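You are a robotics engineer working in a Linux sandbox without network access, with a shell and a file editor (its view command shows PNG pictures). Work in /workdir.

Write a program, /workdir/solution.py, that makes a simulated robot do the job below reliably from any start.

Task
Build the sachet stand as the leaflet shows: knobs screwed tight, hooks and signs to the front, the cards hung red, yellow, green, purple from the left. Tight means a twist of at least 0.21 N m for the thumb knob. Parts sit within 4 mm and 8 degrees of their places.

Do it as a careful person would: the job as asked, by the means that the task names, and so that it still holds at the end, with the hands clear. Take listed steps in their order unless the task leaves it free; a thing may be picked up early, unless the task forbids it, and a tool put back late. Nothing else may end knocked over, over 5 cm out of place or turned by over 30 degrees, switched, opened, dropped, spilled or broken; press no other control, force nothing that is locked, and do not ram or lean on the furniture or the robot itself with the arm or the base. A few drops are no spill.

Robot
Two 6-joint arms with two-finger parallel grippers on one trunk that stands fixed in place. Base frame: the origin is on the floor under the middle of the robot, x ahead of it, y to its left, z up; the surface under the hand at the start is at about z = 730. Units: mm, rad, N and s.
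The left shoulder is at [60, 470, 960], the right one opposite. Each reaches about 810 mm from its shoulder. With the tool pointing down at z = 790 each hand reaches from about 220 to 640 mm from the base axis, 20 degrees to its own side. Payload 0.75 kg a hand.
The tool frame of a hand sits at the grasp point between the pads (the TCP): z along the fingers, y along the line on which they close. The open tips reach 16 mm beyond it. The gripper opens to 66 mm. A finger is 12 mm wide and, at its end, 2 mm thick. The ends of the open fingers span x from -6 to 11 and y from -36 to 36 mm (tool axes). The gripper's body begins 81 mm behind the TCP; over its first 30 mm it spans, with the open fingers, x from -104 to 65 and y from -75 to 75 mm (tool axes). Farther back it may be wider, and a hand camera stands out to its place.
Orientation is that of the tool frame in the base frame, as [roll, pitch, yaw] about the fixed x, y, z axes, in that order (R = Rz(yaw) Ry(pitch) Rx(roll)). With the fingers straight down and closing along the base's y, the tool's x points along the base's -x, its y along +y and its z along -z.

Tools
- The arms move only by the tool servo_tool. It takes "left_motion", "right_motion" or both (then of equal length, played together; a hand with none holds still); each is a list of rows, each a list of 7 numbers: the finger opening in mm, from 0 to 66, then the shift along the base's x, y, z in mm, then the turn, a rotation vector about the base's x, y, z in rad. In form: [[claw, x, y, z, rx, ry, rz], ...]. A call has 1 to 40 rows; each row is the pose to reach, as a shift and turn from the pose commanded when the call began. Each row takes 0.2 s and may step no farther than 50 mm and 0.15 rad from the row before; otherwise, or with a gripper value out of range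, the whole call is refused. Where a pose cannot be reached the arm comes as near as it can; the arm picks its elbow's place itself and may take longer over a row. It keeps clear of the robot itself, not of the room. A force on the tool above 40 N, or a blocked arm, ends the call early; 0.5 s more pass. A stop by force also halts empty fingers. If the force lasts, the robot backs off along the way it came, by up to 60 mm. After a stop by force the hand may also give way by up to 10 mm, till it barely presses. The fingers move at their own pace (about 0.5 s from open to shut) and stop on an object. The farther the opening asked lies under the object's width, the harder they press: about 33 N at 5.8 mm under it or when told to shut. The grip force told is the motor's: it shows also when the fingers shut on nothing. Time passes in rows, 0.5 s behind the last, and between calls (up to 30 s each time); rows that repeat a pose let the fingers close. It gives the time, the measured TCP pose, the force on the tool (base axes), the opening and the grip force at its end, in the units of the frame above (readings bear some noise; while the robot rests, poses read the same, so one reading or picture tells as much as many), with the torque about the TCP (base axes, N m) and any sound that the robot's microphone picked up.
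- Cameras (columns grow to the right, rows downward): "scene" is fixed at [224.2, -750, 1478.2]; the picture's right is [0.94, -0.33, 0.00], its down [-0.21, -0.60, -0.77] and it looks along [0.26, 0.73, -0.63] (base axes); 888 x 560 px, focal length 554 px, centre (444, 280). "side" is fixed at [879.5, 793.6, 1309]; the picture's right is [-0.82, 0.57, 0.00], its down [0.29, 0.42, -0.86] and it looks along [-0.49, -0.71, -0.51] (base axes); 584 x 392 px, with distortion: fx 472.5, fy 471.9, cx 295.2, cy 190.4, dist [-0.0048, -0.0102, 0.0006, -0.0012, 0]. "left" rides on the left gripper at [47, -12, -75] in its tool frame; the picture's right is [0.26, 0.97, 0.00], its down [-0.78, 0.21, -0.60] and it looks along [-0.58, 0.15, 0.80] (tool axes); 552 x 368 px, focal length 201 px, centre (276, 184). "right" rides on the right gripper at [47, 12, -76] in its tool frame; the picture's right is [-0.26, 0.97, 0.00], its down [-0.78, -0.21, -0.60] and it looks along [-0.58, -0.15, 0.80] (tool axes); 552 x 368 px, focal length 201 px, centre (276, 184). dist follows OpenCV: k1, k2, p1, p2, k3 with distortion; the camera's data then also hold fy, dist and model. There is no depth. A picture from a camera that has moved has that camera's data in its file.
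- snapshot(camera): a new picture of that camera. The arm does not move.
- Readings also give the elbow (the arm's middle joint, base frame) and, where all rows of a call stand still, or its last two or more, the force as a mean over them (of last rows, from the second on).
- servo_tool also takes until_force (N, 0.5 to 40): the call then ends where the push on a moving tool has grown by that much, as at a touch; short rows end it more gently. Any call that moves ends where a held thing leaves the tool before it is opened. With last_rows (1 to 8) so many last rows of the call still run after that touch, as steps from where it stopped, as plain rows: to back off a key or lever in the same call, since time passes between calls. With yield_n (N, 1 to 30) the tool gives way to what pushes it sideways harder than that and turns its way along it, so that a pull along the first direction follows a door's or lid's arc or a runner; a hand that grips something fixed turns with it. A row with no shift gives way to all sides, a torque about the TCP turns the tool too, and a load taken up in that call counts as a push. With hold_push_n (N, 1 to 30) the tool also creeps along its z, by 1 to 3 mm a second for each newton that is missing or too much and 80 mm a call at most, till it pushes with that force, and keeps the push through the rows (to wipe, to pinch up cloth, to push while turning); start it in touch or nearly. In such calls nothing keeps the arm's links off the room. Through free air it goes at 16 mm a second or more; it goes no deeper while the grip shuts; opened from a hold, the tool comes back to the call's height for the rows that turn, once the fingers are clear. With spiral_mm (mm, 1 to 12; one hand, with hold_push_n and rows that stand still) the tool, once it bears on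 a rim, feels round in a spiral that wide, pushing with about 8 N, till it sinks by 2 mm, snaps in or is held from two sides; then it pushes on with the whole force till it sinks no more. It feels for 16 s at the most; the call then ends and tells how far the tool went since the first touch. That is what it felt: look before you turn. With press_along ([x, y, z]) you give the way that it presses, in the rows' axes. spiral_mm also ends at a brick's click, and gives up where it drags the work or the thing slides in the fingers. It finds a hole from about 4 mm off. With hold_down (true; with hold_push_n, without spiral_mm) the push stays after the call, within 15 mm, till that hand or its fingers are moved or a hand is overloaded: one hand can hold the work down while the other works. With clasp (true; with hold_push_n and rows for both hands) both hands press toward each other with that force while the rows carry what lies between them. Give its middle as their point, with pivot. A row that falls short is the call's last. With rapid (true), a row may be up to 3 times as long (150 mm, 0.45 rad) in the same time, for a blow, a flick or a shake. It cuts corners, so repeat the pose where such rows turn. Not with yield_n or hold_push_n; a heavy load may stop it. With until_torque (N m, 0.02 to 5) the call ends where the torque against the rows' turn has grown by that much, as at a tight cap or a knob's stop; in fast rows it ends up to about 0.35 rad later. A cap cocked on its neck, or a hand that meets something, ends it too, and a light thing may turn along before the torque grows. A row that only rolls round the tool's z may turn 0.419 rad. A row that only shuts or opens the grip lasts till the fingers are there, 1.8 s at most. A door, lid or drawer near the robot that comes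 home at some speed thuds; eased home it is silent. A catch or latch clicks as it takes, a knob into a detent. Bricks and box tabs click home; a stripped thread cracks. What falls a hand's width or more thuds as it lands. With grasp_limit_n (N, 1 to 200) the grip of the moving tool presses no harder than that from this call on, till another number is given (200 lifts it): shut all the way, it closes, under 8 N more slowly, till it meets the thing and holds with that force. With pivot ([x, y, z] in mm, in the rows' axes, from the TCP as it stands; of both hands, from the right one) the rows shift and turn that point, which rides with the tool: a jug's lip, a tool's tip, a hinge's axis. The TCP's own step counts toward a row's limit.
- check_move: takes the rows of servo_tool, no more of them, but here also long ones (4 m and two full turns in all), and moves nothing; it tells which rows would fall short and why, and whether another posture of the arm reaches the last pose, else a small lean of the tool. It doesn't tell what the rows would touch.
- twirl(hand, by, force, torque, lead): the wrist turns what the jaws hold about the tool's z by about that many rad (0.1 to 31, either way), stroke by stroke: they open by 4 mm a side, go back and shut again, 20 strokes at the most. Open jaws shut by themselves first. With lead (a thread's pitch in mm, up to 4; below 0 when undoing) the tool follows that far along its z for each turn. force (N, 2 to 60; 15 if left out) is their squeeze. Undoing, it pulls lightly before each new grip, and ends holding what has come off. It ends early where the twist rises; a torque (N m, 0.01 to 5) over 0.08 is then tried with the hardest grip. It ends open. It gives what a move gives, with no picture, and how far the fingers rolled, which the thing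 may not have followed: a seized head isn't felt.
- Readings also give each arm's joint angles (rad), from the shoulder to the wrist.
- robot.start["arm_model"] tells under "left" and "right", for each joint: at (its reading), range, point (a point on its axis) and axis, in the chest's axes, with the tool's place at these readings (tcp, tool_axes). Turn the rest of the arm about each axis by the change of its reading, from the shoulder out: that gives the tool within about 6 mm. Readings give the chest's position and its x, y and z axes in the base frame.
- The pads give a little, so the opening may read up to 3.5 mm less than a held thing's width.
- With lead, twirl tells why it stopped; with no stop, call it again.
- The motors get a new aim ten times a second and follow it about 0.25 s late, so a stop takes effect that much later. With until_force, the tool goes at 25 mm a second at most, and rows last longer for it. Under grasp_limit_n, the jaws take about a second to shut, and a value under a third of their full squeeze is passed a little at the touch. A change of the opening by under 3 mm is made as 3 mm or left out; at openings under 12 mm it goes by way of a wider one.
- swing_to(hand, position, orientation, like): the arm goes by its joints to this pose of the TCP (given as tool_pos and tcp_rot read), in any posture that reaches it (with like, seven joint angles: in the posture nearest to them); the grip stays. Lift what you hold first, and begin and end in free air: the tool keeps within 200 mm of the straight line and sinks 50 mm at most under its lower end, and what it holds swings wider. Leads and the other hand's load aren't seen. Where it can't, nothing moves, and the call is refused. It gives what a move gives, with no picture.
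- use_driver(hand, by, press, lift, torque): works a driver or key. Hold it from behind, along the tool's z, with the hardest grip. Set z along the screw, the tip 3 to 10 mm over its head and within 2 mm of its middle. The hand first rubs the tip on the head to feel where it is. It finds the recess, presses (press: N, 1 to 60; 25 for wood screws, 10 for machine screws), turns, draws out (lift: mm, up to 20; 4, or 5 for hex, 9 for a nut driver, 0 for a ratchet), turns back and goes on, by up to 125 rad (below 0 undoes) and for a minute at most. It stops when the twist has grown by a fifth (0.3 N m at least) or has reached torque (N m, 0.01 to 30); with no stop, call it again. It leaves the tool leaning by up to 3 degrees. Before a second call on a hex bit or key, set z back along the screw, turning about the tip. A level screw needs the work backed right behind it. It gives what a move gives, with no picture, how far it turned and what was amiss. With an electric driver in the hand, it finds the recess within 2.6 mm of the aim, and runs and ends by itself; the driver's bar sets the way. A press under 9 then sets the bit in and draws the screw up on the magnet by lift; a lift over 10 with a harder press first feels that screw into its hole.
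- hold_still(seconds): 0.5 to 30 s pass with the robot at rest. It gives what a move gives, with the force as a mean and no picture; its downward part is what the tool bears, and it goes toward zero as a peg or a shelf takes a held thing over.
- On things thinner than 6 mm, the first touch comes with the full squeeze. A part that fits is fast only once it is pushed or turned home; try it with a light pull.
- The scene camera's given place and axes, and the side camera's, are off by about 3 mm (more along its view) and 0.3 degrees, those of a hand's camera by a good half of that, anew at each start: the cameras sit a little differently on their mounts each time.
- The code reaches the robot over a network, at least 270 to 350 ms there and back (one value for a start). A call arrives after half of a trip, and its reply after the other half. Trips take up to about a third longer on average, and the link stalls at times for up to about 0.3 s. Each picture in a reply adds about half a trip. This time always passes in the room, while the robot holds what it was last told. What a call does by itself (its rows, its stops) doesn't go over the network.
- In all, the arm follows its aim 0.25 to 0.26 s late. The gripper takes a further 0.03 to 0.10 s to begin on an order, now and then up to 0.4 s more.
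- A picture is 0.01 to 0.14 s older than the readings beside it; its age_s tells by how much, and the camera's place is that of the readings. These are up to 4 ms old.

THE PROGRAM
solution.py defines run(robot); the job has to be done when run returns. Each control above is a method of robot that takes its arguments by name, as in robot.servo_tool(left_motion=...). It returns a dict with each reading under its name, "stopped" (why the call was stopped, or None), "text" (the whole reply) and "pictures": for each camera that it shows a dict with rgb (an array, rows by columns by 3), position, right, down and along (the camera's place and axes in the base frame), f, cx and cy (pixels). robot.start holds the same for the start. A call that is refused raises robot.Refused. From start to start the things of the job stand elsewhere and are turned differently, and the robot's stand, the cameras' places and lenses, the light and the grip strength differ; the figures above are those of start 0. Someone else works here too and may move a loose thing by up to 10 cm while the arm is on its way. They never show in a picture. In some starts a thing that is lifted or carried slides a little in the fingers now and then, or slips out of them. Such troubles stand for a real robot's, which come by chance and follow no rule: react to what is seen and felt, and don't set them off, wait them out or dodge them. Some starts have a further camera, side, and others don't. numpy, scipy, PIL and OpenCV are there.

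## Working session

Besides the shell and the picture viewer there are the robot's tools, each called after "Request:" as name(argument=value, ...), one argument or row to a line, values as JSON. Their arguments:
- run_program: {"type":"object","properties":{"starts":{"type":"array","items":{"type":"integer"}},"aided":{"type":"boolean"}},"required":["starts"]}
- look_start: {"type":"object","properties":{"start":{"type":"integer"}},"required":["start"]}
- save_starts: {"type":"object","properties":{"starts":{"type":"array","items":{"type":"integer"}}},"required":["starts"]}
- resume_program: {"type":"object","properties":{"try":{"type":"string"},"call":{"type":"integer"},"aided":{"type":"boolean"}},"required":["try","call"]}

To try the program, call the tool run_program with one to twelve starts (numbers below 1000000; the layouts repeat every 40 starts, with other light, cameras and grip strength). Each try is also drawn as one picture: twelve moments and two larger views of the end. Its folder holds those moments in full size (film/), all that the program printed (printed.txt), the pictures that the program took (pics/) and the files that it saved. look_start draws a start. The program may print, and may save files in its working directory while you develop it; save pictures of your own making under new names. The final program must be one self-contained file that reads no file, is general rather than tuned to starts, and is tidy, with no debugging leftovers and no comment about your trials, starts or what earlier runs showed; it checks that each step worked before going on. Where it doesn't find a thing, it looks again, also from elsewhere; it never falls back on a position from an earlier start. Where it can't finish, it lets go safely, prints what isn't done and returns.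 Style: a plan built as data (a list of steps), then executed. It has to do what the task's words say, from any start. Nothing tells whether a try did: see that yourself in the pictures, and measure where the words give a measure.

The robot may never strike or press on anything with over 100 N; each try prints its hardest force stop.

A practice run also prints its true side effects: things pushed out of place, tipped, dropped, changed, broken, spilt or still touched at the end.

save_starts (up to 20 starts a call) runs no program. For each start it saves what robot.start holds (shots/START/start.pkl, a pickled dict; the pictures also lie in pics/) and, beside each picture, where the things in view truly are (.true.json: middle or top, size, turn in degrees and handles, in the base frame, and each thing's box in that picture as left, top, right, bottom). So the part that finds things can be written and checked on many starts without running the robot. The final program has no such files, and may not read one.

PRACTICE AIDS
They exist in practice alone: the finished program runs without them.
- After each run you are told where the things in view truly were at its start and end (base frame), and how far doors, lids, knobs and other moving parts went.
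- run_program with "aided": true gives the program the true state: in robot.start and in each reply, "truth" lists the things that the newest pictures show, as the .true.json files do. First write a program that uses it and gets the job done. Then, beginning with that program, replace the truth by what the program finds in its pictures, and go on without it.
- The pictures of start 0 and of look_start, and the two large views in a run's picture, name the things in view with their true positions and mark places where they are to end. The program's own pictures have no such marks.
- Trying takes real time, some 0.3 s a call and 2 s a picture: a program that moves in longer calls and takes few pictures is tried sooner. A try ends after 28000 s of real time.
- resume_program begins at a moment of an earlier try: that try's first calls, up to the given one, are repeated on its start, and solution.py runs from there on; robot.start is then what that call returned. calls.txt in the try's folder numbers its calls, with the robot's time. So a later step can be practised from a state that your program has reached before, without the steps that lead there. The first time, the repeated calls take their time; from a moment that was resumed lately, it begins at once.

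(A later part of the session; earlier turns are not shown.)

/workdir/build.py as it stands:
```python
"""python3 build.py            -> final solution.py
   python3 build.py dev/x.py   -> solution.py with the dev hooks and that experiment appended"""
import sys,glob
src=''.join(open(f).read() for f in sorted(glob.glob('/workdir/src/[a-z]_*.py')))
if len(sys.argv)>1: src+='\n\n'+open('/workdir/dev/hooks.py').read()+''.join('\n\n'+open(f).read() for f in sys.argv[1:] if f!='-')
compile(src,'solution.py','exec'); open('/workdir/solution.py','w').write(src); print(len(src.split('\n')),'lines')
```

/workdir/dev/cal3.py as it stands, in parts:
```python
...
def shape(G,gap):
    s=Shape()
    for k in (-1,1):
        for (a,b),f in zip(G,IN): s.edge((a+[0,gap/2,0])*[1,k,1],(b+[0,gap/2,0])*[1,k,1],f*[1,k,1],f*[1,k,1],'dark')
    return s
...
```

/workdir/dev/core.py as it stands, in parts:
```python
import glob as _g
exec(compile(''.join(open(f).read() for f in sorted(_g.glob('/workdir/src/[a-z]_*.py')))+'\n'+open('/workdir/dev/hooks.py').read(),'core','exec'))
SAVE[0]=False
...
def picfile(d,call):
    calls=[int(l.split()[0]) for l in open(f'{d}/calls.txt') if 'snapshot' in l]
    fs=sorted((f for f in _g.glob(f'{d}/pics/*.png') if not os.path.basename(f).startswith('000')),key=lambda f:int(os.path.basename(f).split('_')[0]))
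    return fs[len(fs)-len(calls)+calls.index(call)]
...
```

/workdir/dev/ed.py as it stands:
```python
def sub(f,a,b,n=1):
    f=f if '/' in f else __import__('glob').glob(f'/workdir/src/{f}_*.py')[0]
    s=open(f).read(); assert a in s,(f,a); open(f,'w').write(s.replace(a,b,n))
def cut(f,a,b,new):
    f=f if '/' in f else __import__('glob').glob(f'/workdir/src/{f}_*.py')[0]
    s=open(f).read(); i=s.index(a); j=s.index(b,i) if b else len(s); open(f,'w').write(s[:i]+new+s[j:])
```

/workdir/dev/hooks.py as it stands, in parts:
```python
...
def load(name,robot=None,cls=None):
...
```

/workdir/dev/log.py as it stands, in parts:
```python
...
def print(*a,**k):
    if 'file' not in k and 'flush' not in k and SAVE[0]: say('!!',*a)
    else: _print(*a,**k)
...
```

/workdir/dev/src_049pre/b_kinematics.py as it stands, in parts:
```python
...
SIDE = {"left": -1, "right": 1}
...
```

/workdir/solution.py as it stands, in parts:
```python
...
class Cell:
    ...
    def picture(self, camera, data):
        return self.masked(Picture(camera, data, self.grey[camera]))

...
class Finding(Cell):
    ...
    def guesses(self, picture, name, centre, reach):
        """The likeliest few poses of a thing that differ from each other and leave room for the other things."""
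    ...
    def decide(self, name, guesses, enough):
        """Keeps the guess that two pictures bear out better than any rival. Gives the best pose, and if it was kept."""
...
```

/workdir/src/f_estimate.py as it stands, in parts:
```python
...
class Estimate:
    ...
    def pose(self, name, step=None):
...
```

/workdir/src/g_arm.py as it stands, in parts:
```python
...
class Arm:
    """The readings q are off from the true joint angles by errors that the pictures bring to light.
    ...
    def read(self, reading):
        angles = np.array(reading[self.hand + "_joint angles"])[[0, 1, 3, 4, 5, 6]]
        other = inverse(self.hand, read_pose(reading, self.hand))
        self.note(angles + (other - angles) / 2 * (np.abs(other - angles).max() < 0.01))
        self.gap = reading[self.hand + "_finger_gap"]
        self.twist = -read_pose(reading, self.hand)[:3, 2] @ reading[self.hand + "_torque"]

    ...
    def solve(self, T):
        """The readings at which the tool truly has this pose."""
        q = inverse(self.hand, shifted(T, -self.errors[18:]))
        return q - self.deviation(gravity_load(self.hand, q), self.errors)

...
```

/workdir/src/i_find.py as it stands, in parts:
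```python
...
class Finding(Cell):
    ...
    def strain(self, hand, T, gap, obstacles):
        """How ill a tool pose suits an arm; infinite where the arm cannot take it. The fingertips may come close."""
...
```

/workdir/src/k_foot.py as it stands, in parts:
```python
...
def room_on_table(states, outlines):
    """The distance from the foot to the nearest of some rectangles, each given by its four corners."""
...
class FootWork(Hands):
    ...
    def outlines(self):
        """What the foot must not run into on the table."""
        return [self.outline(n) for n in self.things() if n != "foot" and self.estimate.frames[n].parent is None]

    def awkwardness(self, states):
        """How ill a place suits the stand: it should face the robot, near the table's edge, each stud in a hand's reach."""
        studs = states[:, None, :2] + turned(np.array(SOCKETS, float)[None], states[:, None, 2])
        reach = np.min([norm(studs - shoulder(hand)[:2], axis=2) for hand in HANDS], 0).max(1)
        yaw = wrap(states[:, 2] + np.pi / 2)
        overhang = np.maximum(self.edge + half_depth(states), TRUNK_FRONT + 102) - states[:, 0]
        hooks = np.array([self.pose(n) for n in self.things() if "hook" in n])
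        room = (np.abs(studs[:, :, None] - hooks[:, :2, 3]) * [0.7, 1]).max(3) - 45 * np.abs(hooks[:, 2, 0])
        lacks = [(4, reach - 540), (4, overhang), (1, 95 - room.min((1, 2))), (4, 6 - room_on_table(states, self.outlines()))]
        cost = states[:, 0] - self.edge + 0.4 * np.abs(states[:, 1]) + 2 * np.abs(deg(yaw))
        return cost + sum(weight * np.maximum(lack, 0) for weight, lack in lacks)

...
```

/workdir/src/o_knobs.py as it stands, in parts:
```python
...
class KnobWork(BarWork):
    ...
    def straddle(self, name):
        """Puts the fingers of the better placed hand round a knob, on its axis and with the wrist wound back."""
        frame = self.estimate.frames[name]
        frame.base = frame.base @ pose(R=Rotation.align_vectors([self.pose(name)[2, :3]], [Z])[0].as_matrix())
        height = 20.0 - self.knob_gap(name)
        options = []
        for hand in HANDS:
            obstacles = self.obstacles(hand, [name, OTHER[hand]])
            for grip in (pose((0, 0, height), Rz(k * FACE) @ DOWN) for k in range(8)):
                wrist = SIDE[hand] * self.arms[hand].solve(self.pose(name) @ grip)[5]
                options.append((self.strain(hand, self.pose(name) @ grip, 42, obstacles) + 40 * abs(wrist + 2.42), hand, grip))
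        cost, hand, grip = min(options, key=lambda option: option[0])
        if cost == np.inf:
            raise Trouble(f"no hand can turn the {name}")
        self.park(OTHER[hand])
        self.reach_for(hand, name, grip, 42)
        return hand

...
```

```bash
cd /workdir; cat dev/hooks.py
```

```text
# ======== dev hooks
import pickle,time,os,json,sys
np.set_printoptions(precision=2,suppress=True,linewidth=200)
CAP=[3400]; CALLS=[0]; T0=time.time(); LOG=[]; CLOCK=[0]; TRUTH={}; SAVE=[True]
class Spy:
    def __init__(s,r): s._r=r; s.start=r.start; s.Refused=r.Refused; s._truth(r.start)
    def _truth(s,r):
        t2={}
        for t in r.get('truth') or []: t2.setdefault(t['name'],[]).append(t)
        TRUTH.update(t2)
    def __getattr__(s,n):
        def f(**k):
            if CLOCK[0]>CAP[0]: raise TimeoutError('cap')
            CALLS[0]+=1; r=getattr(s._r,n)(**k); CLOCK[0]=r.get('clock',CLOCK[0]); s._truth(r)
            odd=[l for l in r['text'].split('\n') if not l.startswith(('left_','right_','left joints','right joints','clock','chest','taken','picture','truth','stops so far')) and l.strip()]
            if n!='snapshot' and (r['stopped'] or odd): say('  <%s> %s'%(n,(r['stopped'] or ' / '.join(odd)).replace('; the commanded pose is now the measured one','').replace('stopped in row','row')[:200]),*[o[-42:] for o in odd if 'first touch' in o])
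            return r
        return f
def say(*a): print('[%d %.0f]'%(CALLS[0],CLOCK[0]),*a,flush=True,**({'file':open('log.txt','a')} if SAVE[0] else {}))
def short(n): return n.replace(' card','').replace('left tray','LT').replace('right tray','RT').replace('hook ','h').replace('post ','p').replace('knob ','k')
def overlay(E,pic,names,step=None,k=2,gain=1.3):
    im=np.clip(255*(pic.rgb[:,:,::-1]/255.)**(1/gain),0,255).astype('uint8'); im=cv2.resize(im,None,fx=k,fy=k,interpolation=cv2.INTER_CUBIC)
    eye=inv(E.pose(pic.name,step))
    for n in names:
        s=E.sighting(pic,n,step)
        for (u,v),o in zip(pic.project(apply(eye@E.pose(n,step),s.points)),s.outline):
            cv2.circle(im,(int(round(((u+.5)*k-.5)*16)),int(round(((v+.5)*k-.5)*16))),int(8*min(k,1.6)),(0,255,0) if o else (0,255,255),-1,cv2.LINE_AA,4)
    return im
def dump(cell,name,**extra):
    robot,cell.robot=cell.robot,None
    shapes={n:f.shape for n,f in cell.estimate.frames.items()}
    for f in cell.estimate.frames.values(): f.shape=bool(f.shape)
    frames=cell.estimate.frames; cell.estimate.frames={n:dict(f.__dict__) for n,f in frames.items()}
    d=dict(cell={k:v for k,v in cell.__dict__.items() if k not in('arms','estimate','views','errand','step','placed_by','again','seats')},seats={n:(type(v).__name__,dict(v.__dict__)) for n,v in cell.__dict__.get('seats',{}).items()},P=cell.estimate.P.astype('f4' if 'data' in extra else 'f8'),frames=cell.estimate.frames,arms={h:{k:v for k,v in a.__dict__.items() if k!='estimate'} for h,a in cell.arms.items()},calls=CALLS[0],**extra)
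    pickle.dump(d,open(name,'wb'))
    cell.estimate.frames=frames; cell.robot=robot
    for n,f in frames.items(): f.shape=shapes[n]
def load(name,robot=None,cls=None):
    d=pickle.load(open(name,'rb')); cls=cls or globals().get('Job',Cell); c=cls.__new__(cls); c.__dict__.update(d['cell']); c.robot=robot; c.views=[]; c.errand=None; c.step=None; c.placed_by={}; c.again=[]; c.__dict__.setdefault('unsurveyed',set()); c.__dict__.setdefault('overviews',sorted(set(c.grey)-set(HANDS))); c.seats={n:globals()[k](**v) for n,(k,v) in d.get('seats',{}).items()}; E=c.estimate=Estimate(); E.P=d['P'].astype('f8')
    E.frames={n:Frame(**{**f,'shape':SHAPES[n] if f['shape'] else None}) for n,f in d['frames'].items()}; c.arms={}
    for h,v in d['arms'].items():
        a=c.arms[h]=Arm.__new__(Arm); a.__dict__.update(v); a.estimate=E; E.arms[a.tool]=a
    for a in c.arms.values():
        if a.held and getattr(a,'taken',None) is None: a.taken=E.relative(a.held,a.tool)
    if 'foot' in E.frames and c.__dict__.get('station') is None: c.station=c.foot_state()
    CALLS[0]=d['calls']; c.extra=d; return c
_look,_picture=Cell.look,Cell.picture
def picture_(s,camera,data):
    p=_picture(s,camera,data); p.data={k:v for k,v in data.items()}; p.call=CALLS[0]; return p
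def look_(s,camera,names,picture=None,**k):
    picture=picture or s.snap(camera); t=time.process_time(); tag='%04d_%s'%(picture.call,camera)
    if SAVE[0]:
        os.makedirs('o',exist_ok=True)
        while os.path.exists(f'o/{tag}.pkl'): tag+='x'
        dump(s,f'o/{tag}.pkl',data={k:v for k,v in picture.data.items() if k!='rgb'},names=list(names),camera=camera,call=picture.call)
    fit=_look(s,camera,names,picture,**k)
    say('  look',camera,'z%.1f'%fit.surprise,' '.join('%s:%d/%d'%(short(n),100*fit.support[n],fit.counts[n]) for n in fit.counts if fit.counts[n]>4),'(%.1fs)'%(time.process_time()-t))
    if SAVE[0]: cv2.imwrite(f'o/{tag}.jpg',overlay(s.estimate,picture,names,k=1.5),[1,80])
    return fit
Cell.look,Cell.picture=look_,picture_
def show(T): return '(%.1f %.1f %.1f | %.1f %.1f %.1f)'%(*T[:3,3],*Rotation.from_matrix(T[:3,:3]).as_euler('xyz',degrees=True))
def from_truth(cell):
    E=cell.estimate; T=TRUTH; put=lambda n,p,b,s: E.put(n,p,b,s,SHAPES[n])
    fl=lambda t,z=TABLE: flat(*t['centre'][:2],z,rad(t['yaw']))
    put('foot',None,fl(T['sachet stand foot'][0]),spread(1,.05,.1,.6))
    P=T['square post']; L=flat(*np.mean([p['centre'][:2] for p in P],0),TABLE,rad(P[0]['yaw']))
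    put('left tray',None,L,spread(1,.05,.1,.6)); put('right tray',None,fl(T['spice header'][0]),spread(1,.05,.1,.6))
    for i,x in ((1,-35),(2,35)): put(f'post {i}','left tray',pose((x,0,8)),spread(.4,.5,.1,1))
    for i in range(4): put(f'hook {i+1}','left tray',pose((-30+48*i,-155,22),Rx(rad(3))),spread(.4,1.5,.4,2))
    for i,t in enumerate(T['thumb knob']): put(f'knob {i+1}','left tray',inv(L)@fl(t,TABLE+8),spread(1,.1,.1,2))
    t=T['cross bar'][0]; put('bar','left tray',inv(L)@fl(t,t['centre'][2]-7),spread(1,.5,.5,.6))
    put('plate','right tray',pose((0,-90,8)),spread(.4,1,.1,.5)); put('header','right tray',pose((0,0,8)),spread(.4,1,.1,.3))
    for c,x in (('green',-96),('red',-32),('purple',32),('yellow',96)): put(c+' card','right tray',pose((x,125,8)),spread(.5,1,.1,1))
```

```bash
cd /workdir; cat > /tmp/t2.py <<'E'
exec(open('/workdir/dev/ed.py').read())
sub('k','''(1, 95 - room.min((1, 2))), (4, 6 - room_on_table(states, self.outlines()))]''','''(1, 95 - room.min((1, 2))),
                 (4, 6 - room_on_table(states, self.outlines()))]''')
sub('o','''                wrist = SIDE[hand] * self.arms[hand].solve(self.pose(name) @ grip)[5]
                options.append((self.strain(hand, self.pose(name) @ grip, 42, obstacles) + 40 * abs(wrist + 2.42), hand, grip))
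''','''                T = self.pose(name) @ grip
                wrist = SIDE[hand] * self.arms[hand].solve(T)[5]
                options.append((self.strain(hand, T, 42, obstacles) + 40 * abs(wrist + 2.42), hand, grip))
''')
open('/workdir/dev/hooks.py','a').write('''
_read=Arm.read
def read_(s,r):
    _read(s,r); s.squeeze=r[s.hand+'_grasp_force']; s.force=np.array(r[s.hand+'_wrist_force'])
Arm.read=read_
''')
E
python3 /tmp/t2.py; cd dev; (python3 dryall.py -v 12 35 > /tmp/d1.txt 2>&1 &) ; python3 dryall.py -v 30 37 2>&1; cat /tmp/d1.txt; ls /workdir/dev
```

```text
30 33s rss 139 foot(352,-3,-91) plaR0(0) p2L55(1) p1L55(0) barL24(3) k2L0(15) k2R45(4) screwR k1L18(3) screwL h3L30(20) h3R42(5) h1L42(7) h2L42(5) h4L0(2) redR32(4) yelR20(4) greR32(4) purR0(0) heaR30(2)  
37 50s rss 151 foot(371,-9,-85) plaR0(0) p2L70(3) p1L70(4) barL0^(24) barL24(5) k2L0(15) k2R45(4) screwR k1L18(5) screwL h1L42(20) h1R42(5) h2L42(18) h3L42(5) h4L0(10) redR32(5) yelR20(4) greR20(3) purR0(0) heaR30(3)  
12 30s rss 139 foot(337,-59,-89) plaR0(0) p1L70(11) p2L55(0) barL34(5) k2L18(14) k2R18(1) screwR k1L18(3) screwL h2L42(19) h2R15(3) h3L42(19) h3R15(3) h4L42(6) h1L42(5) redR20(3) yelR0(0) greR0(0) purR0(0) heaR15(1)  
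35 45s rss 148 foot(356,-45,-91) plaR0(0) p1L70(11) p2L55(0) barL44*(14) k2L18(15) k2R32(3) screwR k1L32(24) screwL h1L42(19) h1R30(4) h2L42(19) h2R30(4) h3L42(5) h4L0^(14) h4L15(4) redR32(7) yelR20(10) greR32(8) purR0(6) heaR15(2)  
__pycache__
base.py
cal1.py
cal2.py
cal3.py
cams17.pkl
core.py
dry.py
dryall.py
drybar.py
dryfoot.py
ed.py
err1.py
fit17.pkl
footlim.py
hooks.py
insp.py
k_foot_old.txt
kin.py
layouts.pkl
log.py
par.json
posts.py
posts2.py
pushed.py
pushed2.py
rc.py
rp.py
shapes0.py
slides.py
slv.py
src_047
src_048
src_049pre
src_ctx11
src_ctx12
src_ctx13
src_ctx7
st1.py
surv.py
t1.py
t2.py
t3.py
t4.py
t_mat.py
unused.py
why.py
why2.py
x1.py
x10.py
x11.py
x12.py
x2.py
x3.py
x4.py
x5.py
x50.py
x6.py
x7.py
x8.py
x9.py
```

```bash
cd /workdir; cat > /tmp/sw.py <<'E'
import glob,pickle,sys
for d in ('dev/src_049pre','src'):
    g={}; exec(compile(''.join(open(f).read() for f in sorted(glob.glob(f'/workdir/{d}/[a-z]_*.py'))),'x','exec'),g)
    class R: start=pickle.load(open('/workdir/shots/5/start.pkl','rb'))
    c=g['Job'](R); p=c.picture('scene',R.start['pictures']['scene']); np=g['np']
    for name,(centre,reach) in g['BASES'].items():
        gs=c.guesses(p,name,np.array(centre),reach); print(d,name,[x.base[:2,3].round(1).tolist() for x in gs])
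        c.views=[p]; print(c.decide(name,gs,1.5)[1],c.pose(name)[:3,3].round(2))
E
python3 /tmp/sw.py; python3 build.py; cp -r src dev/src_049; grep -n "#" solution.py | grep -v "# ---"
```

```text
dev/src_049pre right tray [[422.5, -488.3], [386.5, -497.3], [431.1, -485.7], [368.2, -496.0]]
True [ 426.88 -486.11  730.  ]
dev/src_049pre left tray [[544.0, 179.6], [543.5, 204.6], [562.0, 172.6], [570.5, 195.6]]
True [542.3 185.  730. ]
dev/src_049pre foot [[434.2, -123.6], [426.4, -139.1], [434.2, -108.1], [418.6, -154.7]]
True [ 432.02 -124.25  730.  ]
src right tray [[422.5, -488.3], [386.5, -497.3], [431.1, -485.7], [368.2, -496.0]]
True [ 426.88 -486.11  730.  ]
src left tray [[544.0, 179.6], [543.5, 204.6], [562.0, 172.6], [570.5, 195.6]]
True [542.3 185.  730. ]
src foot [[434.2, -123.6], [426.4, -139.1], [434.2, -108.1], [418.6, -154.7]]
True [ 432.02 -124.25  730.  ]
3116 lines
```

```bash
cd /workdir; (nohup sh -c 'for i in $(seq 1 130); do echo "$(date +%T) $(free -m | awk "/Mem/{print \$3}") $(ps -eo rss --sort=-rss | sed -n 2,4p | tr "\n" " ")"; sleep 30; done' > /tmp/mem.txt 2>&1 &); echo started
```

```text
started
```

Request:
run_program(
  starts=[85,86,87,88,89,90,91],
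)

```text
start 85: the program ran to its end; ended at 2125 s after 973 calls; force stops 0; side effects: none; picture: runs/049_start85/film.png
truly, at the start (base frame, mm): sachet stand foot middle [432.0, -127.0, 755.0], turned -17.0 degrees; sachet price plate middle [338.0, -502.0, 764.0], turned -79.0 degrees; cross bar middle [493.0, 281.0, 745.0], turned 77.0 degrees; square post middle [549.0, 218.0, 851.0], turned -97.0 degrees; square post middle [541.0, 148.0, 851.0], turned -97.0 degrees; display hook middle [364.0, 234.0, 754.0], turned -97.0 degrees; display hook middle [358.0, 187.0, 754.0], turned -97.0 degrees; display hook middle [353.0, 139.0, 754.0], turned -97.0 degrees; display hook middle [347.0, 91.0, 754.0], turned -97.0 degrees; spice header middle [426.0, -484.0, 769.0], turned -79.0 degrees; chilli sachet card middle [543.0, -429.0, 813.0], turned -79.0 degrees; turmeric sachet card middle [568.0, -554.0, 813.0], turned -79.0 degrees; mint sachet card middle [531.0, -366.0, 813.0], turned -79.0 degrees; masala sachet card middle [555.0, -492.0, 813.0], turned -79.0 degrees; thumb knob middle [517.0, 77.0, 746.0], turned -45.0 degrees; thumb knob middle [468.0, 91.0, 746.0], turned -97.0 degrees
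truly, at the end (base frame, mm): sachet stand foot middle [317.0, -157.0, 755.0], turned -92.0 degrees; sachet price plate middle [271.0, -156.0, 764.0], turned -92.0 degrees; cross bar middle [345.0, -158.0, 945.0], turned -92.0 degrees; square post middle [342.0, -292.0, 851.0], turned -92.0 degrees; square post middle [351.0, -24.0, 851.0], turned -93.0 degrees; display hook middle [304.0, -250.0, 953.0], turned -92.0 degrees; display hook middle [306.0, -188.0, 953.0], turned -92.0 degrees; display hook middle [308.0, -126.0, 953.0], turned -92.0 degrees; display hook middle [310.0, -64.0, 953.0], turned -92.0 degrees; spice header middle [353.0, -158.0, 972.0], turned -92.0 degrees; chilli sachet card middle [306.0, -64.0, 897.0], turned -92.0 degrees; turmeric sachet card middle [304.0, -126.0, 897.0], turned -91.0 degrees; mint sachet card middle [300.0, -187.0, 897.0], turned -89.0 degrees; masala sachet card middle [301.0, -250.0, 897.0], turned -91.0 degrees; thumb knob middle [350.0, -24.0, 960.0], turned -81.0 degrees; thumb knob middle [342.0, -292.0, 960.0], turned 145.0 degrees
set the right knob on its stud: the knob 1 has turned in the fingers
screw the left knob tight: the knob 2 has caught askew
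screw the left knob tight: the right arm was stopped: it fell short
The stand is built.

start 86: the program ran to its end; ended at 2542 s after 1183 calls; force stops 34, the hardest at 40 N; side effects: none; picture: runs/049_start86/film.png
truly, at the start (base frame, mm): sachet stand foot middle [484.0, -24.0, 755.0], turned 10.0 degrees; sachet price plate middle [399.0, -277.0, 764.0], turned -100.0 degrees; cross bar middle [526.0, 427.0, 753.0], turned 167.0 degrees; square post middle [605.0, 354.0, 851.0], turned -93.0 degrees; square post middle [601.0, 285.0, 851.0], turned -93.0 degrees; display hook middle [419.0, 361.0, 754.0], turned -93.0 degrees; display hook middle [417.0, 313.0, 754.0], turned -93.0 degrees; display hook middle [435.0, 272.0, 749.0], turned -92.0 degrees; display hook middle [411.0, 217.0, 754.0], turned -93.0 degrees; spice header middle [487.0, -293.0, 769.0], turned -100.0 degrees; chilli sachet card middle [616.0, -283.0, 813.0], turned -100.0 degrees; turmeric sachet card middle [594.0, -409.0, 813.0], turned -100.0 degrees; mint sachet card middle [627.0, -220.0, 813.0], turned -100.0 degrees; masala sachet card middle [605.0, -346.0, 813.0], turned -100.0 degrees; thumb knob middle [602.0, 219.0, 746.0], turned -93.0 degrees; thumb knob middle [532.0, 224.0, 746.0], turned -93.0 degrees
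truly, at the end (base frame, mm): sachet stand foot middle [405.0, 1.0, 755.0], turned -96.0 degrees; sachet price plate middle [359.0, 5.0, 764.0], turned -96.0 degrees; cross bar middle [433.0, -2.0, 945.0], turned -95.0 degrees; square post middle [447.0, 132.0, 851.0], turned -96.0 degrees; square post middle [421.0, -135.0, 851.0], turned 174.0 degrees; display hook middle [404.0, 94.0, 953.0], turned -95.0 degrees; display hook middle [386.0, -91.0, 953.0], turned -95.0 degrees; display hook middle [392.0, -29.0, 953.0], turned -95.0 degrees; display hook middle [398.0, 32.0, 953.0], turned -95.0 degrees; spice header middle [440.0, -3.0, 972.0], turned -95.0 degrees; chilli sachet card middle [398.0, 95.0, 897.0], turned -96.0 degrees; turmeric sachet card middle [393.0, 32.0, 897.0], turned -96.0 degrees; mint sachet card middle [387.0, -29.0, 897.0], turned -95.0 degrees; masala sachet card middle [383.0, -91.0, 897.0], turned -95.0 degrees; thumb knob middle [446.0, 132.0, 960.0], turned 140.0 degrees; thumb knob middle [420.0, -136.0, 960.0], turned -29.0 degrees
bring the foot within reach: the foot slipped out of the fingers
bring the foot within reach: the foot slipped out of the fingers
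bring the foot within reach: the foot slipped out of the fingers
bring the foot within reach: the foot slipped out of the fingers
screw the right knob tight: the knob 1 has caught askew
The stand is built.

start 87: the program ran to its end; ended at 2050 s after 988 calls; force stops 2, the hardest at 40 N; side effects: none; picture: runs/049_start87/film.png
truly, at the start (base frame, mm): sachet stand foot middle [513.0, -16.0, 755.0], turned -16.0 degrees; sachet price plate middle [393.0, -315.0, 764.0], turned -82.0 degrees; cross bar middle [495.0, 468.0, 753.0], turned 7.0 degrees; square post middle [611.0, 429.0, 851.0], turned -83.0 degrees; square post middle [620.0, 360.0, 851.0], turned -83.0 degrees; display hook middle [427.0, 400.0, 754.0], turned -83.0 degrees; display hook middle [433.0, 353.0, 754.0], turned -83.0 degrees; display hook middle [440.0, 305.0, 754.0], turned -83.0 degrees; display hook middle [470.0, 268.0, 749.0], turned -90.0 degrees; spice header middle [482.0, -303.0, 769.0], turned -82.0 degrees; chilli sachet card middle [602.0, -255.0, 813.0], turned -82.0 degrees; turmeric sachet card middle [619.0, -381.0, 813.0], turned -82.0 degrees; mint sachet card middle [593.0, -191.0, 813.0], turned -82.0 degrees; masala sachet card middle [610.0, -318.0, 813.0], turned -82.0 degrees; thumb knob middle [633.0, 296.0, 746.0], turned -83.0 degrees; thumb knob middle [580.0, 274.0, 746.0], turned -118.0 degrees
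truly, at the end (base frame, mm): sachet stand foot middle [371.0, 21.0, 755.0], turned -88.0 degrees; sachet price plate middle [325.0, 20.0, 764.0], turned -88.0 degrees; cross bar middle [399.0, 23.0, 945.0], turned -88.0 degrees; square post middle [405.0, -112.0, 851.0], turned -89.0 degrees; square post middle [395.0, 157.0, 851.0], turned -88.0 degrees; display hook middle [362.0, -10.0, 953.0], turned -88.0 degrees; display hook middle [364.0, -71.0, 953.0], turned -88.0 degrees; display hook middle [360.0, 53.0, 953.0], turned -88.0 degrees; display hook middle [358.0, 114.0, 953.0], turned -88.0 degrees; spice header middle [409.0, 23.0, 972.0], turned -88.0 degrees; chilli sachet card middle [352.0, 114.0, 897.0], turned -88.0 degrees; turmeric sachet card middle [355.0, 53.0, 897.0], turned -89.0 degrees; mint sachet card middle [356.0, -10.0, 897.0], turned -88.0 degrees; masala sachet card middle [358.0, -71.0, 897.0], turned -88.0 degrees; thumb knob middle [395.0, 157.0, 960.0], turned 176.0 degrees; thumb knob middle [404.0, -112.0, 960.0], turned 142.0 degrees
bring the foot within reach: the foot slipped out of the fingers
bring the foot within reach: the foot is not between the fingers
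lay the cross bar on the posts: the bar does not go onto the studs
The stand is built.

start 88: the program ran to its end; ended at 1526 s after 835 calls; force stops 32, the hardest at 45 N; side effects: sachet post is still touched; picture: runs/049_start88/film.png
truly, at the start (base frame, mm): sachet stand foot middle [440.0, -105.0, 755.0], turned -175.0 degrees; sachet price plate middle [331.0, -441.0, 764.0], turned -88.0 degrees; cross bar middle [445.0, 350.0, 753.0], turned -6.0 degrees; square post middle [549.0, 286.0, 851.0], turned -96.0 degrees; square post middle [542.0, 216.0, 851.0], turned -96.0 degrees; display hook middle [364.0, 301.0, 754.0], turned -96.0 degrees; display hook middle [359.0, 253.0, 754.0], turned -96.0 degrees; display hook middle [354.0, 205.0, 754.0], turned -96.0 degrees; display hook middle [349.0, 157.0, 754.0], turned -96.0 degrees; spice header middle [421.0, -437.0, 769.0], turned -88.0 degrees; chilli sachet card middle [545.0, -400.0, 813.0], turned -88.0 degrees; turmeric sachet card middle [550.0, -528.0, 813.0], turned -88.0 degrees; mint sachet card middle [542.0, -336.0, 813.0], turned -88.0 degrees; masala sachet card middle [547.0, -464.0, 813.0], turned -88.0 degrees; thumb knob middle [540.0, 151.0, 746.0], turned -96.0 degrees; thumb knob middle [470.0, 158.0, 746.0], turned -96.0 degrees
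truly, at the end (base frame, mm): sachet stand foot middle [320.0, -88.0, 755.0], turned -87.0 degrees; sachet price plate middle [274.0, -91.0, 764.0], turned -87.0 degrees; cross bar middle [445.0, 346.0, 753.0], turned -5.0 degrees; square post middle [195.0, 397.0, 1053.0], turned 179.0 degrees; square post middle [544.0, 214.0, 851.0], turned -95.0 degrees; display hook middle [364.0, 296.0, 753.0], turned -95.0 degrees; display hook middle [360.0, 248.0, 753.0], turned -95.0 degrees; display hook middle [357.0, 203.0, 755.0], turned -100.0 degrees; display hook middle [351.0, 152.0, 753.0], turned -95.0 degrees; spice header middle [421.0, -437.0, 769.0], turned -88.0 degrees; chilli sachet card middle [545.0, -400.0, 813.0], turned -88.0 degrees; turmeric sachet card middle [550.0, -528.0, 813.0], turned -88.0 degrees; mint sachet card middle [542.0, -336.0, 813.0], turned -88.0 degrees; masala sachet card middle [547.0, -464.0, 813.0], turned -88.0 degrees; sachet board middle [441.0, -437.0, 749.0], turned -88.0 degrees; stand frame board middle [436.0, 244.0, 751.0], turned -95.0 degrees
 the left arm was stopped: stopped in row 4 (left hand): the force on the tool passed its limit at 40 N (the readings are from after the stop); the commanded pose is now the measured one
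stand the right post in its socket: the post 1 does not go in
stand the right post in its socket: the post 1 does not go in
stand the right post in its socket: the post 1 does not go in
stand the right post in its socket: the post 1 does not go in
stand the right post in its socket: the left arm was stopped: stopped in row 4 (left hand): the force on the tool passed its limit at 40 N (the readings are from after the stop); the commanded pose is now the measured one
stand the right post in its socket: the left arm was stopped: stopped in row 4 (left hand): the force on the tool passed its limit at 40 N (the readings are from after the stop); the commanded pose is now the measured one
stand the right post in its socket: the left arm was stopped: stopped in row 3 (left hand): the force on the tool passed its limit at 40 N (the readings are from after the stop); the commanded pose is now the measured one
stand the right post in its socket: the left arm was stopped: stopped in row 4 (left hand): the force on the tool passed its limit at 40 N (the readings are from after the stop); the commanded pose is now the measured one
stand the right post in its socket: the left arm was stopped: stopped in row 3 (left hand): the force on the tool passed its limit at 40 N (the readings are from after the stop); the commanded pose is now the measured one
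stand the right post in its socket: the left arm was stopped: stopped in row 3 (left hand): the force on the tool passed its limit at 40 N (the readings are from after the stop); the commanded pose is now the measured one
stand the right post in its socket: the left arm was stopped: stopped in row 3 (left hand): the force on the tool passed its limit at 40 N (the readings are from after the stop); the commanded pose is now the measured one
Not done: stand the right post in its socket; stand the left post in its socket; lay the cross bar on the posts; set the right knob on its stud; screw the right knob tight; set the left knob on its stud; screw the left knob tight; put a hook into hole 4; put a hook into hole 3; put a hook into hole 2; put a hook into hole 1; hang the red card; hang the yellow card; hang the green card; hang the purple card; put the header into the bar's slot; see that all parts have kept their places; take the hands clear

start 89: the program ran to its end; ended at 2235 s after 1003 calls; force stops 5, the hardest at 40 N; side effects: none; picture: runs/049_start89/film.png
truly, at the start (base frame, mm): sachet stand foot middle [524.0, -112.0, 755.0], turned 91.0 degrees; sachet price plate middle [335.0, -420.0, 764.0], turned -97.0 degrees; cross bar middle [614.0, 318.0, 750.0], turned -3.0 degrees; square post middle [591.0, 244.0, 851.0], turned -91.0 degrees; square post middle [589.0, 174.0, 851.0], turned -91.0 degrees; display hook middle [484.0, 262.0, 743.0], turned 88.0 degrees; display hook middle [404.0, 195.0, 754.0], turned -91.0 degrees; display hook middle [403.0, 147.0, 754.0], turned -91.0 degrees; display hook middle [402.0, 99.0, 754.0], turned -91.0 degrees; spice header middle [424.0, -430.0, 769.0], turned -97.0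 degrees; chilli sachet card middle [552.0, -413.0, 813.0], turned -97.0 degrees; turmeric sachet card middle [537.0, -540.0, 813.0], turned -97.0 degrees; mint sachet card middle [559.0, -349.0, 813.0], turned -97.0 degrees; masala sachet card middle [545.0, -477.0, 813.0], turned -97.0 degrees; thumb knob middle [593.0, 109.0, 746.0], turned -91.0 degrees; thumb knob middle [540.0, 123.0, 746.0], turned 89.0 degrees
truly, at the end (base frame, mm): sachet stand foot middle [323.0, -115.0, 755.0], turned -95.0 degrees; sachet price plate middle [277.0, -111.0, 764.0], turned -96.0 degrees; cross bar middle [352.0, -118.0, 945.0], turned -95.0 degrees; square post middle [364.0, 16.0, 851.0], turned 174.0 degrees; square post middle [340.0, -251.0, 851.0], turned 174.0 degrees; display hook middle [323.0, -22.0, 953.0], turned -95.0 degrees; display hook middle [311.0, -145.0, 953.0], turned -95.0 degrees; display hook middle [305.0, -207.0, 953.0], turned -95.0 degrees; display hook middle [317.0, -84.0, 953.0], turned -95.0 degrees; spice header middle [361.0, -120.0, 972.0], turned -95.0 degrees; chilli sachet card middle [318.0, -22.0, 897.0], turned -96.0 degrees; turmeric sachet card middle [310.0, -83.0, 897.0], turned -96.0 degrees; mint sachet card middle [307.0, -145.0, 897.0], turned -95.0 degrees; masala sachet card middle [301.0, -207.0, 897.0], turned -95.0 degrees; thumb knob middle [364.0, 16.0, 960.0], turned 136.0 degrees; thumb knob middle [340.0, -251.0, 960.0], turned -135.0 degrees
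set the left knob on its stud: the knob 2 is not where it was
The stand is built.

start 90: the program ran to its end; ended at 1952 s after 867 calls; force stops 4, the hardest at 40 N; side effects: none; picture: runs/049_start90/film.png
truly, at the start (base frame, mm): sachet stand foot middle [420.0, -86.0, 755.0], turned -176.0 degrees; sachet price plate middle [320.0, -411.0, 764.0], turned -93.0 degrees; cross bar middle [460.0, 371.0, 753.0], turned 3.0 degrees; square post middle [573.0, 323.0, 851.0], turned -87.0 degrees; square post middle [576.0, 253.0, 851.0], turned -87.0 degrees; display hook middle [387.0, 309.0, 754.0], turned -87.0 degrees; display hook middle [390.0, 261.0, 754.0], turned -87.0 degrees; display hook middle [392.0, 213.0, 754.0], turned -87.0 degrees; display hook middle [394.0, 166.0, 754.0], turned -87.0 degrees; spice header middle [410.0, -415.0, 769.0], turned -93.0 degrees; chilli sachet card middle [536.0, -389.0, 813.0], turned -93.0 degrees; turmeric sachet card middle [530.0, -517.0, 813.0], turned -93.0 degrees; mint sachet card middle [539.0, -325.0, 813.0], turned -93.0 degrees; masala sachet card middle [533.0, -453.0, 813.0], turned -93.0 degrees; thumb knob middle [584.0, 188.0, 746.0], turned -87.0 degrees; thumb knob middle [499.0, 177.0, 746.0], turned -23.0 degrees
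truly, at the end (base frame, mm): sachet stand foot middle [316.0, -88.0, 755.0], turned -90.0 degrees; sachet price plate middle [270.0, -88.0, 764.0], turned -90.0 degrees; cross bar middle [344.0, -88.0, 945.0], turned -90.0 degrees; square post middle [346.0, -222.0, 851.0], turned -91.0 degrees; square post middle [345.0, 46.0, 851.0], turned -91.0 degrees; display hook middle [306.0, -119.0, 953.0], turned -90.0 degrees; display hook middle [305.0, 4.0, 953.0], turned -90.0 degrees; display hook middle [306.0, -58.0, 953.0], turned -90.0 degrees; display hook middle [307.0, -182.0, 953.0], turned -90.0 degrees; spice header middle [354.0, -88.0, 972.0], turned -90.0 degrees; chilli sachet card middle [299.0, 4.0, 897.0], turned -90.0 degrees; turmeric sachet card middle [301.0, -58.0, 897.0], turned -89.0 degrees; mint sachet card middle [302.0, -119.0, 897.0], turned -90.0 degrees; masala sachet card middle [303.0, -181.0, 897.0], turned -90.0 degrees; thumb knob middle [344.0, 47.0, 960.0], turned -125.0 degrees; thumb knob middle [346.0, -222.0, 960.0], turned -173.0 degrees
bring the foot within reach: the foot has been moved
The stand is built.

start 91: the program ran to its end; ended at 1888 s after 896 calls; force stops 1, the hardest at 40 N; side effects: none; picture: runs/049_start91/film.png
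truly, at the start (base frame, mm): sachet stand foot middle [396.0, -42.0, 755.0], turned -167.0 degrees; sachet price plate middle [294.0, -419.0, 764.0], turned -86.0 degrees; cross bar middle [405.0, 368.0, 753.0], turned -6.0 degrees; square post middle [509.0, 304.0, 851.0], turned -96.0 degrees; square post middle [501.0, 234.0, 851.0], turned -96.0 degrees; display hook middle [324.0, 319.0, 754.0], turned -96.0 degrees; display hook middle [318.0, 271.0, 754.0], turned -96.0 degrees; display hook middle [313.0, 223.0, 754.0], turned -96.0 degrees; display hook middle [308.0, 175.0, 754.0], turned -96.0 degrees; spice header middle [384.0, -413.0, 769.0], turned -86.0 degrees; chilli sachet card middle [507.0, -372.0, 813.0], turned -86.0 degrees; turmeric sachet card middle [515.0, -500.0, 813.0], turned -86.0 degrees; mint sachet card middle [502.0, -309.0, 813.0], turned -86.0 degrees; masala sachet card middle [511.0, -436.0, 813.0], turned -86.0 degrees; thumb knob middle [481.0, 155.0, 746.0], turned 52.0 degrees; thumb knob middle [430.0, 177.0, 746.0], turned -96.0 degrees
truly, at the end (base frame, mm): sachet stand foot middle [284.0, -73.0, 755.0], turned -92.0 degrees; sachet price plate middle [238.0, -71.0, 764.0], turned -93.0 degrees; cross bar middle [314.0, -75.0, 945.0], turned -92.0 degrees; square post middle [309.0, -209.0, 851.0], turned 177.0 degrees; square post middle [319.0, 60.0, 851.0], turned -93.0 degrees; display hook middle [280.0, 20.0, 953.0], turned -92.0 degrees; display hook middle [278.0, -43.0, 953.0], turned -92.0 degrees; display hook middle [275.0, -104.0, 953.0], turned -92.0 degrees; display hook middle [272.0, -166.0, 953.0], turned -92.0 degrees; spice header middle [327.0, -75.0, 972.0], turned -92.0 degrees;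 chilli sachet card middle [275.0, 19.0, 897.0], turned -92.0 degrees; turmeric sachet card middle [274.0, -42.0, 897.0], turned -93.0 degrees; mint sachet card middle [262.0, -103.0, 896.0], turned -95.0 degrees; masala sachet card middle [268.0, -166.0, 897.0], turned -92.0 degrees; thumb knob middle [319.0, 60.0, 960.0], turned -81.0 degrees; thumb knob middle [308.0, -209.0, 960.0], turned 47.0 degrees
The stand is built.
```

View /workdir/runs/049_start88/film.png

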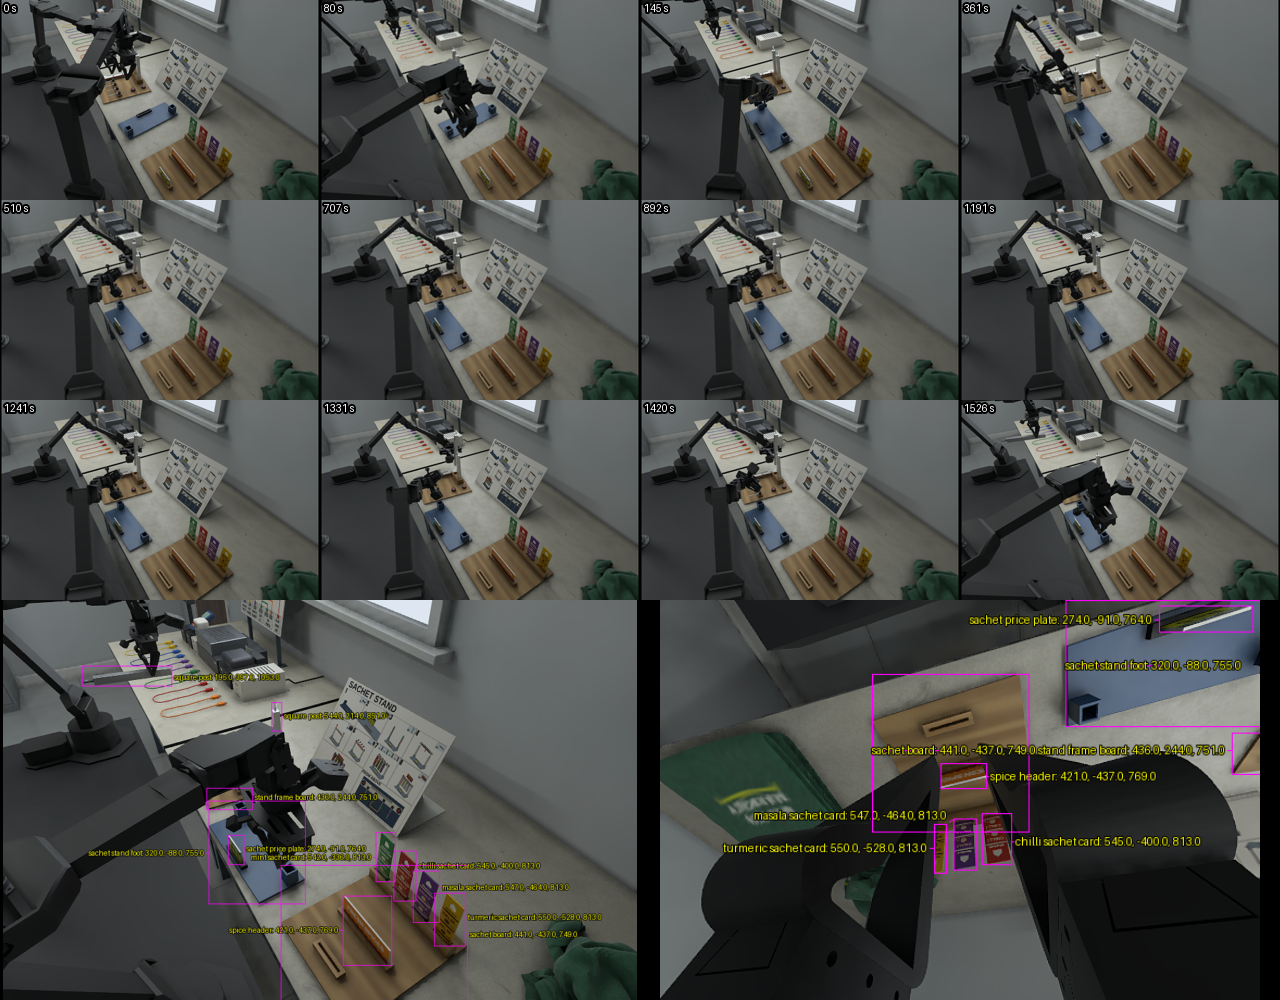

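```bash
cd /workdir; ls runs/049_start88 runs/049_start88/film; cut -c1-130 runs/049_start88/printed.txt; head -c 600 runs/049_start88/calls.txt; echo; wc runs/049_start88/calls.txt; sort -k2 -n -r /tmp/mem.txt | head -3; du -sh runs; df -h . | tail -1
```

```text
runs/049_start88:
calls.txt
film
film.png
pics
printed.txt
solution.py

runs/049_start88/film:
00_0s.png
01_80s.png
02_145s.png
03_361s.png
04_510s.png
05_707s.png
06_892s.png
07_1191s.png
08_1241s.png
09_1331s.png
10_1420s.png
11_1526s.png
stand the right post in its socket: the left arm was stopped: stopped in row 4 (left hand): the force on the tool passed its limit
stand the right post in its socket: the post 1 does not go in
stand the right post in its socket: the post 1 does not go in
stand the right post in its socket: the post 1 does not go in
stand the right post in its socket: the post 1 does not go in
stand the right post in its socket: the left arm was stopped: stopped in row 4 (left hand): the force on the tool passed its limit
stand the right post in its socket: the left arm was stopped: stopped in row 4 (left hand): the force on the tool passed its limit
stand the right post in its socket: the left arm was stopped: stopped in row 3 (left hand): the force on the tool passed its limit
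stand the right post in its socket: the left arm was stopped: stopped in row 4 (left hand): the force on the tool passed its limit
stand the right post in its socket: the left arm was stopped: stopped in row 3 (left hand): the force on the tool passed its limit
stand the right post in its socket: the left arm was stopped: stopped in row 3 (left hand): the force on the tool passed its limit
stand the right post in its socket: the left arm was stopped: stopped in row 3 (left hand): the force on the tool passed its limit
Not done: stand the right post in its socket; stand the left post in its socket; lay the cross bar on the posts; set the right kno
1 0.3 s snapshot
2 0.9 s snapshot
3 1.5 s snapshot
4 6.0 s servo_tool
5 7.8 s servo_tool
6 9.0 s swing_to
7 13.0 s servo_tool
8 14.1 s swing_to
9 18.4 s servo_tool
10 18.8 s snapshot
11 23.4 s servo_tool
12 27.8 s servo_tool
13 28.2 s snapshot
14 32.8 s servo_tool
15 38.2 s servo_tool
16 38.6 s snapshot
17 39.3 s snapshot
18 44.1 s servo_tool
19 44.5 s snapshot
20 45.5 s snapshot
21 51.7 s servo_tool
22 55.3 s servo_tool
23 55.7 s snapshot
24 61.2 s servo_tool
25 61.6 s snapshot
26 67.3 s servo_tool
27 67.6 s snapshot
28 71.7 s servo_tool
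29 72.0 s snapshot
30 74.4 s snapshot
31 79.8 s servo_t
  835  3340 18700 runs/049_start88/calls.txt
13:32:06 3063 526984 480652 471876 
13:40:36 2983 501844 457940 442328 
13:31:36 2944 526984 480652 457836 
16G	runs
/dev/vda        252G   18G   64G  22% /
```

```bash
cd /workdir; cat > dev/pl.py <<'E'
"""pl.py rundir t0 t1 [cams] [cols] [scale] [every] : montage of the program's pictures between two sim times"""
import sys,glob,os,cv2,numpy as np
d=glob.glob('/workdir/runs/'+sys.argv[1])[0]; t0,t1=float(sys.argv[2]),float(sys.argv[3])
cams=sys.argv[4].split(',') if len(sys.argv)>4 else ['left','right','scene','side']; cols=int(sys.argv[5]) if len(sys.argv)>5 else 4; k=float(sys.argv[6]) if len(sys.argv)>6 else .6; ev=int(sys.argv[7]) if len(sys.argv)>7 else 1
calls=[l.split() for l in open(d+'/calls.txt') if 'snapshot' in l]
fs=sorted((f for f in glob.glob(d+'/pics/*.png') if not os.path.basename(f).startswith('000')),key=lambda f:int(os.path.basename(f).split('_')[0]))
fs=fs[len(fs)-len(calls):]; ims=[]
sel=[(c,f) for c,f in zip(calls,fs) if t0<=float(c[1])<=t1 and os.path.basename(f)[:-4].split('_')[1] in cams][::ev]
for c,f in sel[:24]:
    im=cv2.resize(cv2.imread(f),(int(552*k),int(368*k)),interpolation=cv2.INTER_AREA); im=(255*(im/255.)**.75).astype('uint8')
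    cv2.putText(im,f'{c[0]} {float(c[1]):.0f}s {os.path.basename(f)[:-4]}',(3,12),0,.42,(0,255,255),1); ims.append(im)
h,w=ims[0].shape[:2]; M=np.zeros((-(-len(ims)//cols)*h,cols*w,3),'uint8')
for i,im in enumerate(ims): M[i//cols*h:i//cols*h+h,i%cols*w:i%cols*w+w]=im
cv2.imwrite('/workdir/v/a.png',M); print(len(sel),'pictures')
E
awk '$2>300 && $2<470 {printf "%s:%d:%s ", $1,$2,substr($4,1,3)}' runs/049_start88/calls.txt; python3 dev/pl.py 049_start88 320 450 left,right,scene 4 0.6
```

```text
137:300:ser 138:303:ser 139:305:ser 140:305:sna 141:306:sna 142:309:ser 143:311:ser 144:313:ser 145:313:sna 146:314:sna 147:319:ser 148:321:ser 149:323:ser 150:323:sna 151:324:sna 152:326:ser 153:328:ser 154:330:ser 155:330:sna 156:330:sna 157:333:ser 158:334:ser 159:336:ser 160:342:ser 161:346:ser 162:347:ser 163:347:sna 164:348:sna 165:350:ser 166:351:sna 167:351:sna 168:354:ser 169:356:ser 170:357:ser 171:358:sna 172:358:sna 173:360:ser 174:362:ser 175:364:ser 176:364:sna 177:365:sna 178:372:ser 179:375:ser 180:377:ser 181:380:ser 182:384:ser 183:386:ser 184:388:ser 185:388:sna 186:389:sna 187:391:ser 188:393:ser 189:395:ser 190:395:sna 191:396:sna 192:398:ser 193:400:ser 194:401:ser 195:402:sna 196:402:sna 197:404:ser 198:406:ser 199:412:ser 200:416:ser 201:418:ser 202:421:ser 203:425:ser 204:427:ser 205:427:sna 206:428:sna 207:431:ser 208:432:ser 209:434:ser 210:434:sna 211:435:sna 212:437:ser 213:437:sna 214:438:sna 215:445:ser 216:448:ser 217:451:ser 218:454:ser 219:456:ser 220:456:sna 221:457:sna 222:460:ser 223:462:ser 224:462:sna 225:462:sna 226:465:ser 227:466:ser 228:468:ser 229:468:sna 230:469:sna 24 pictures
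```

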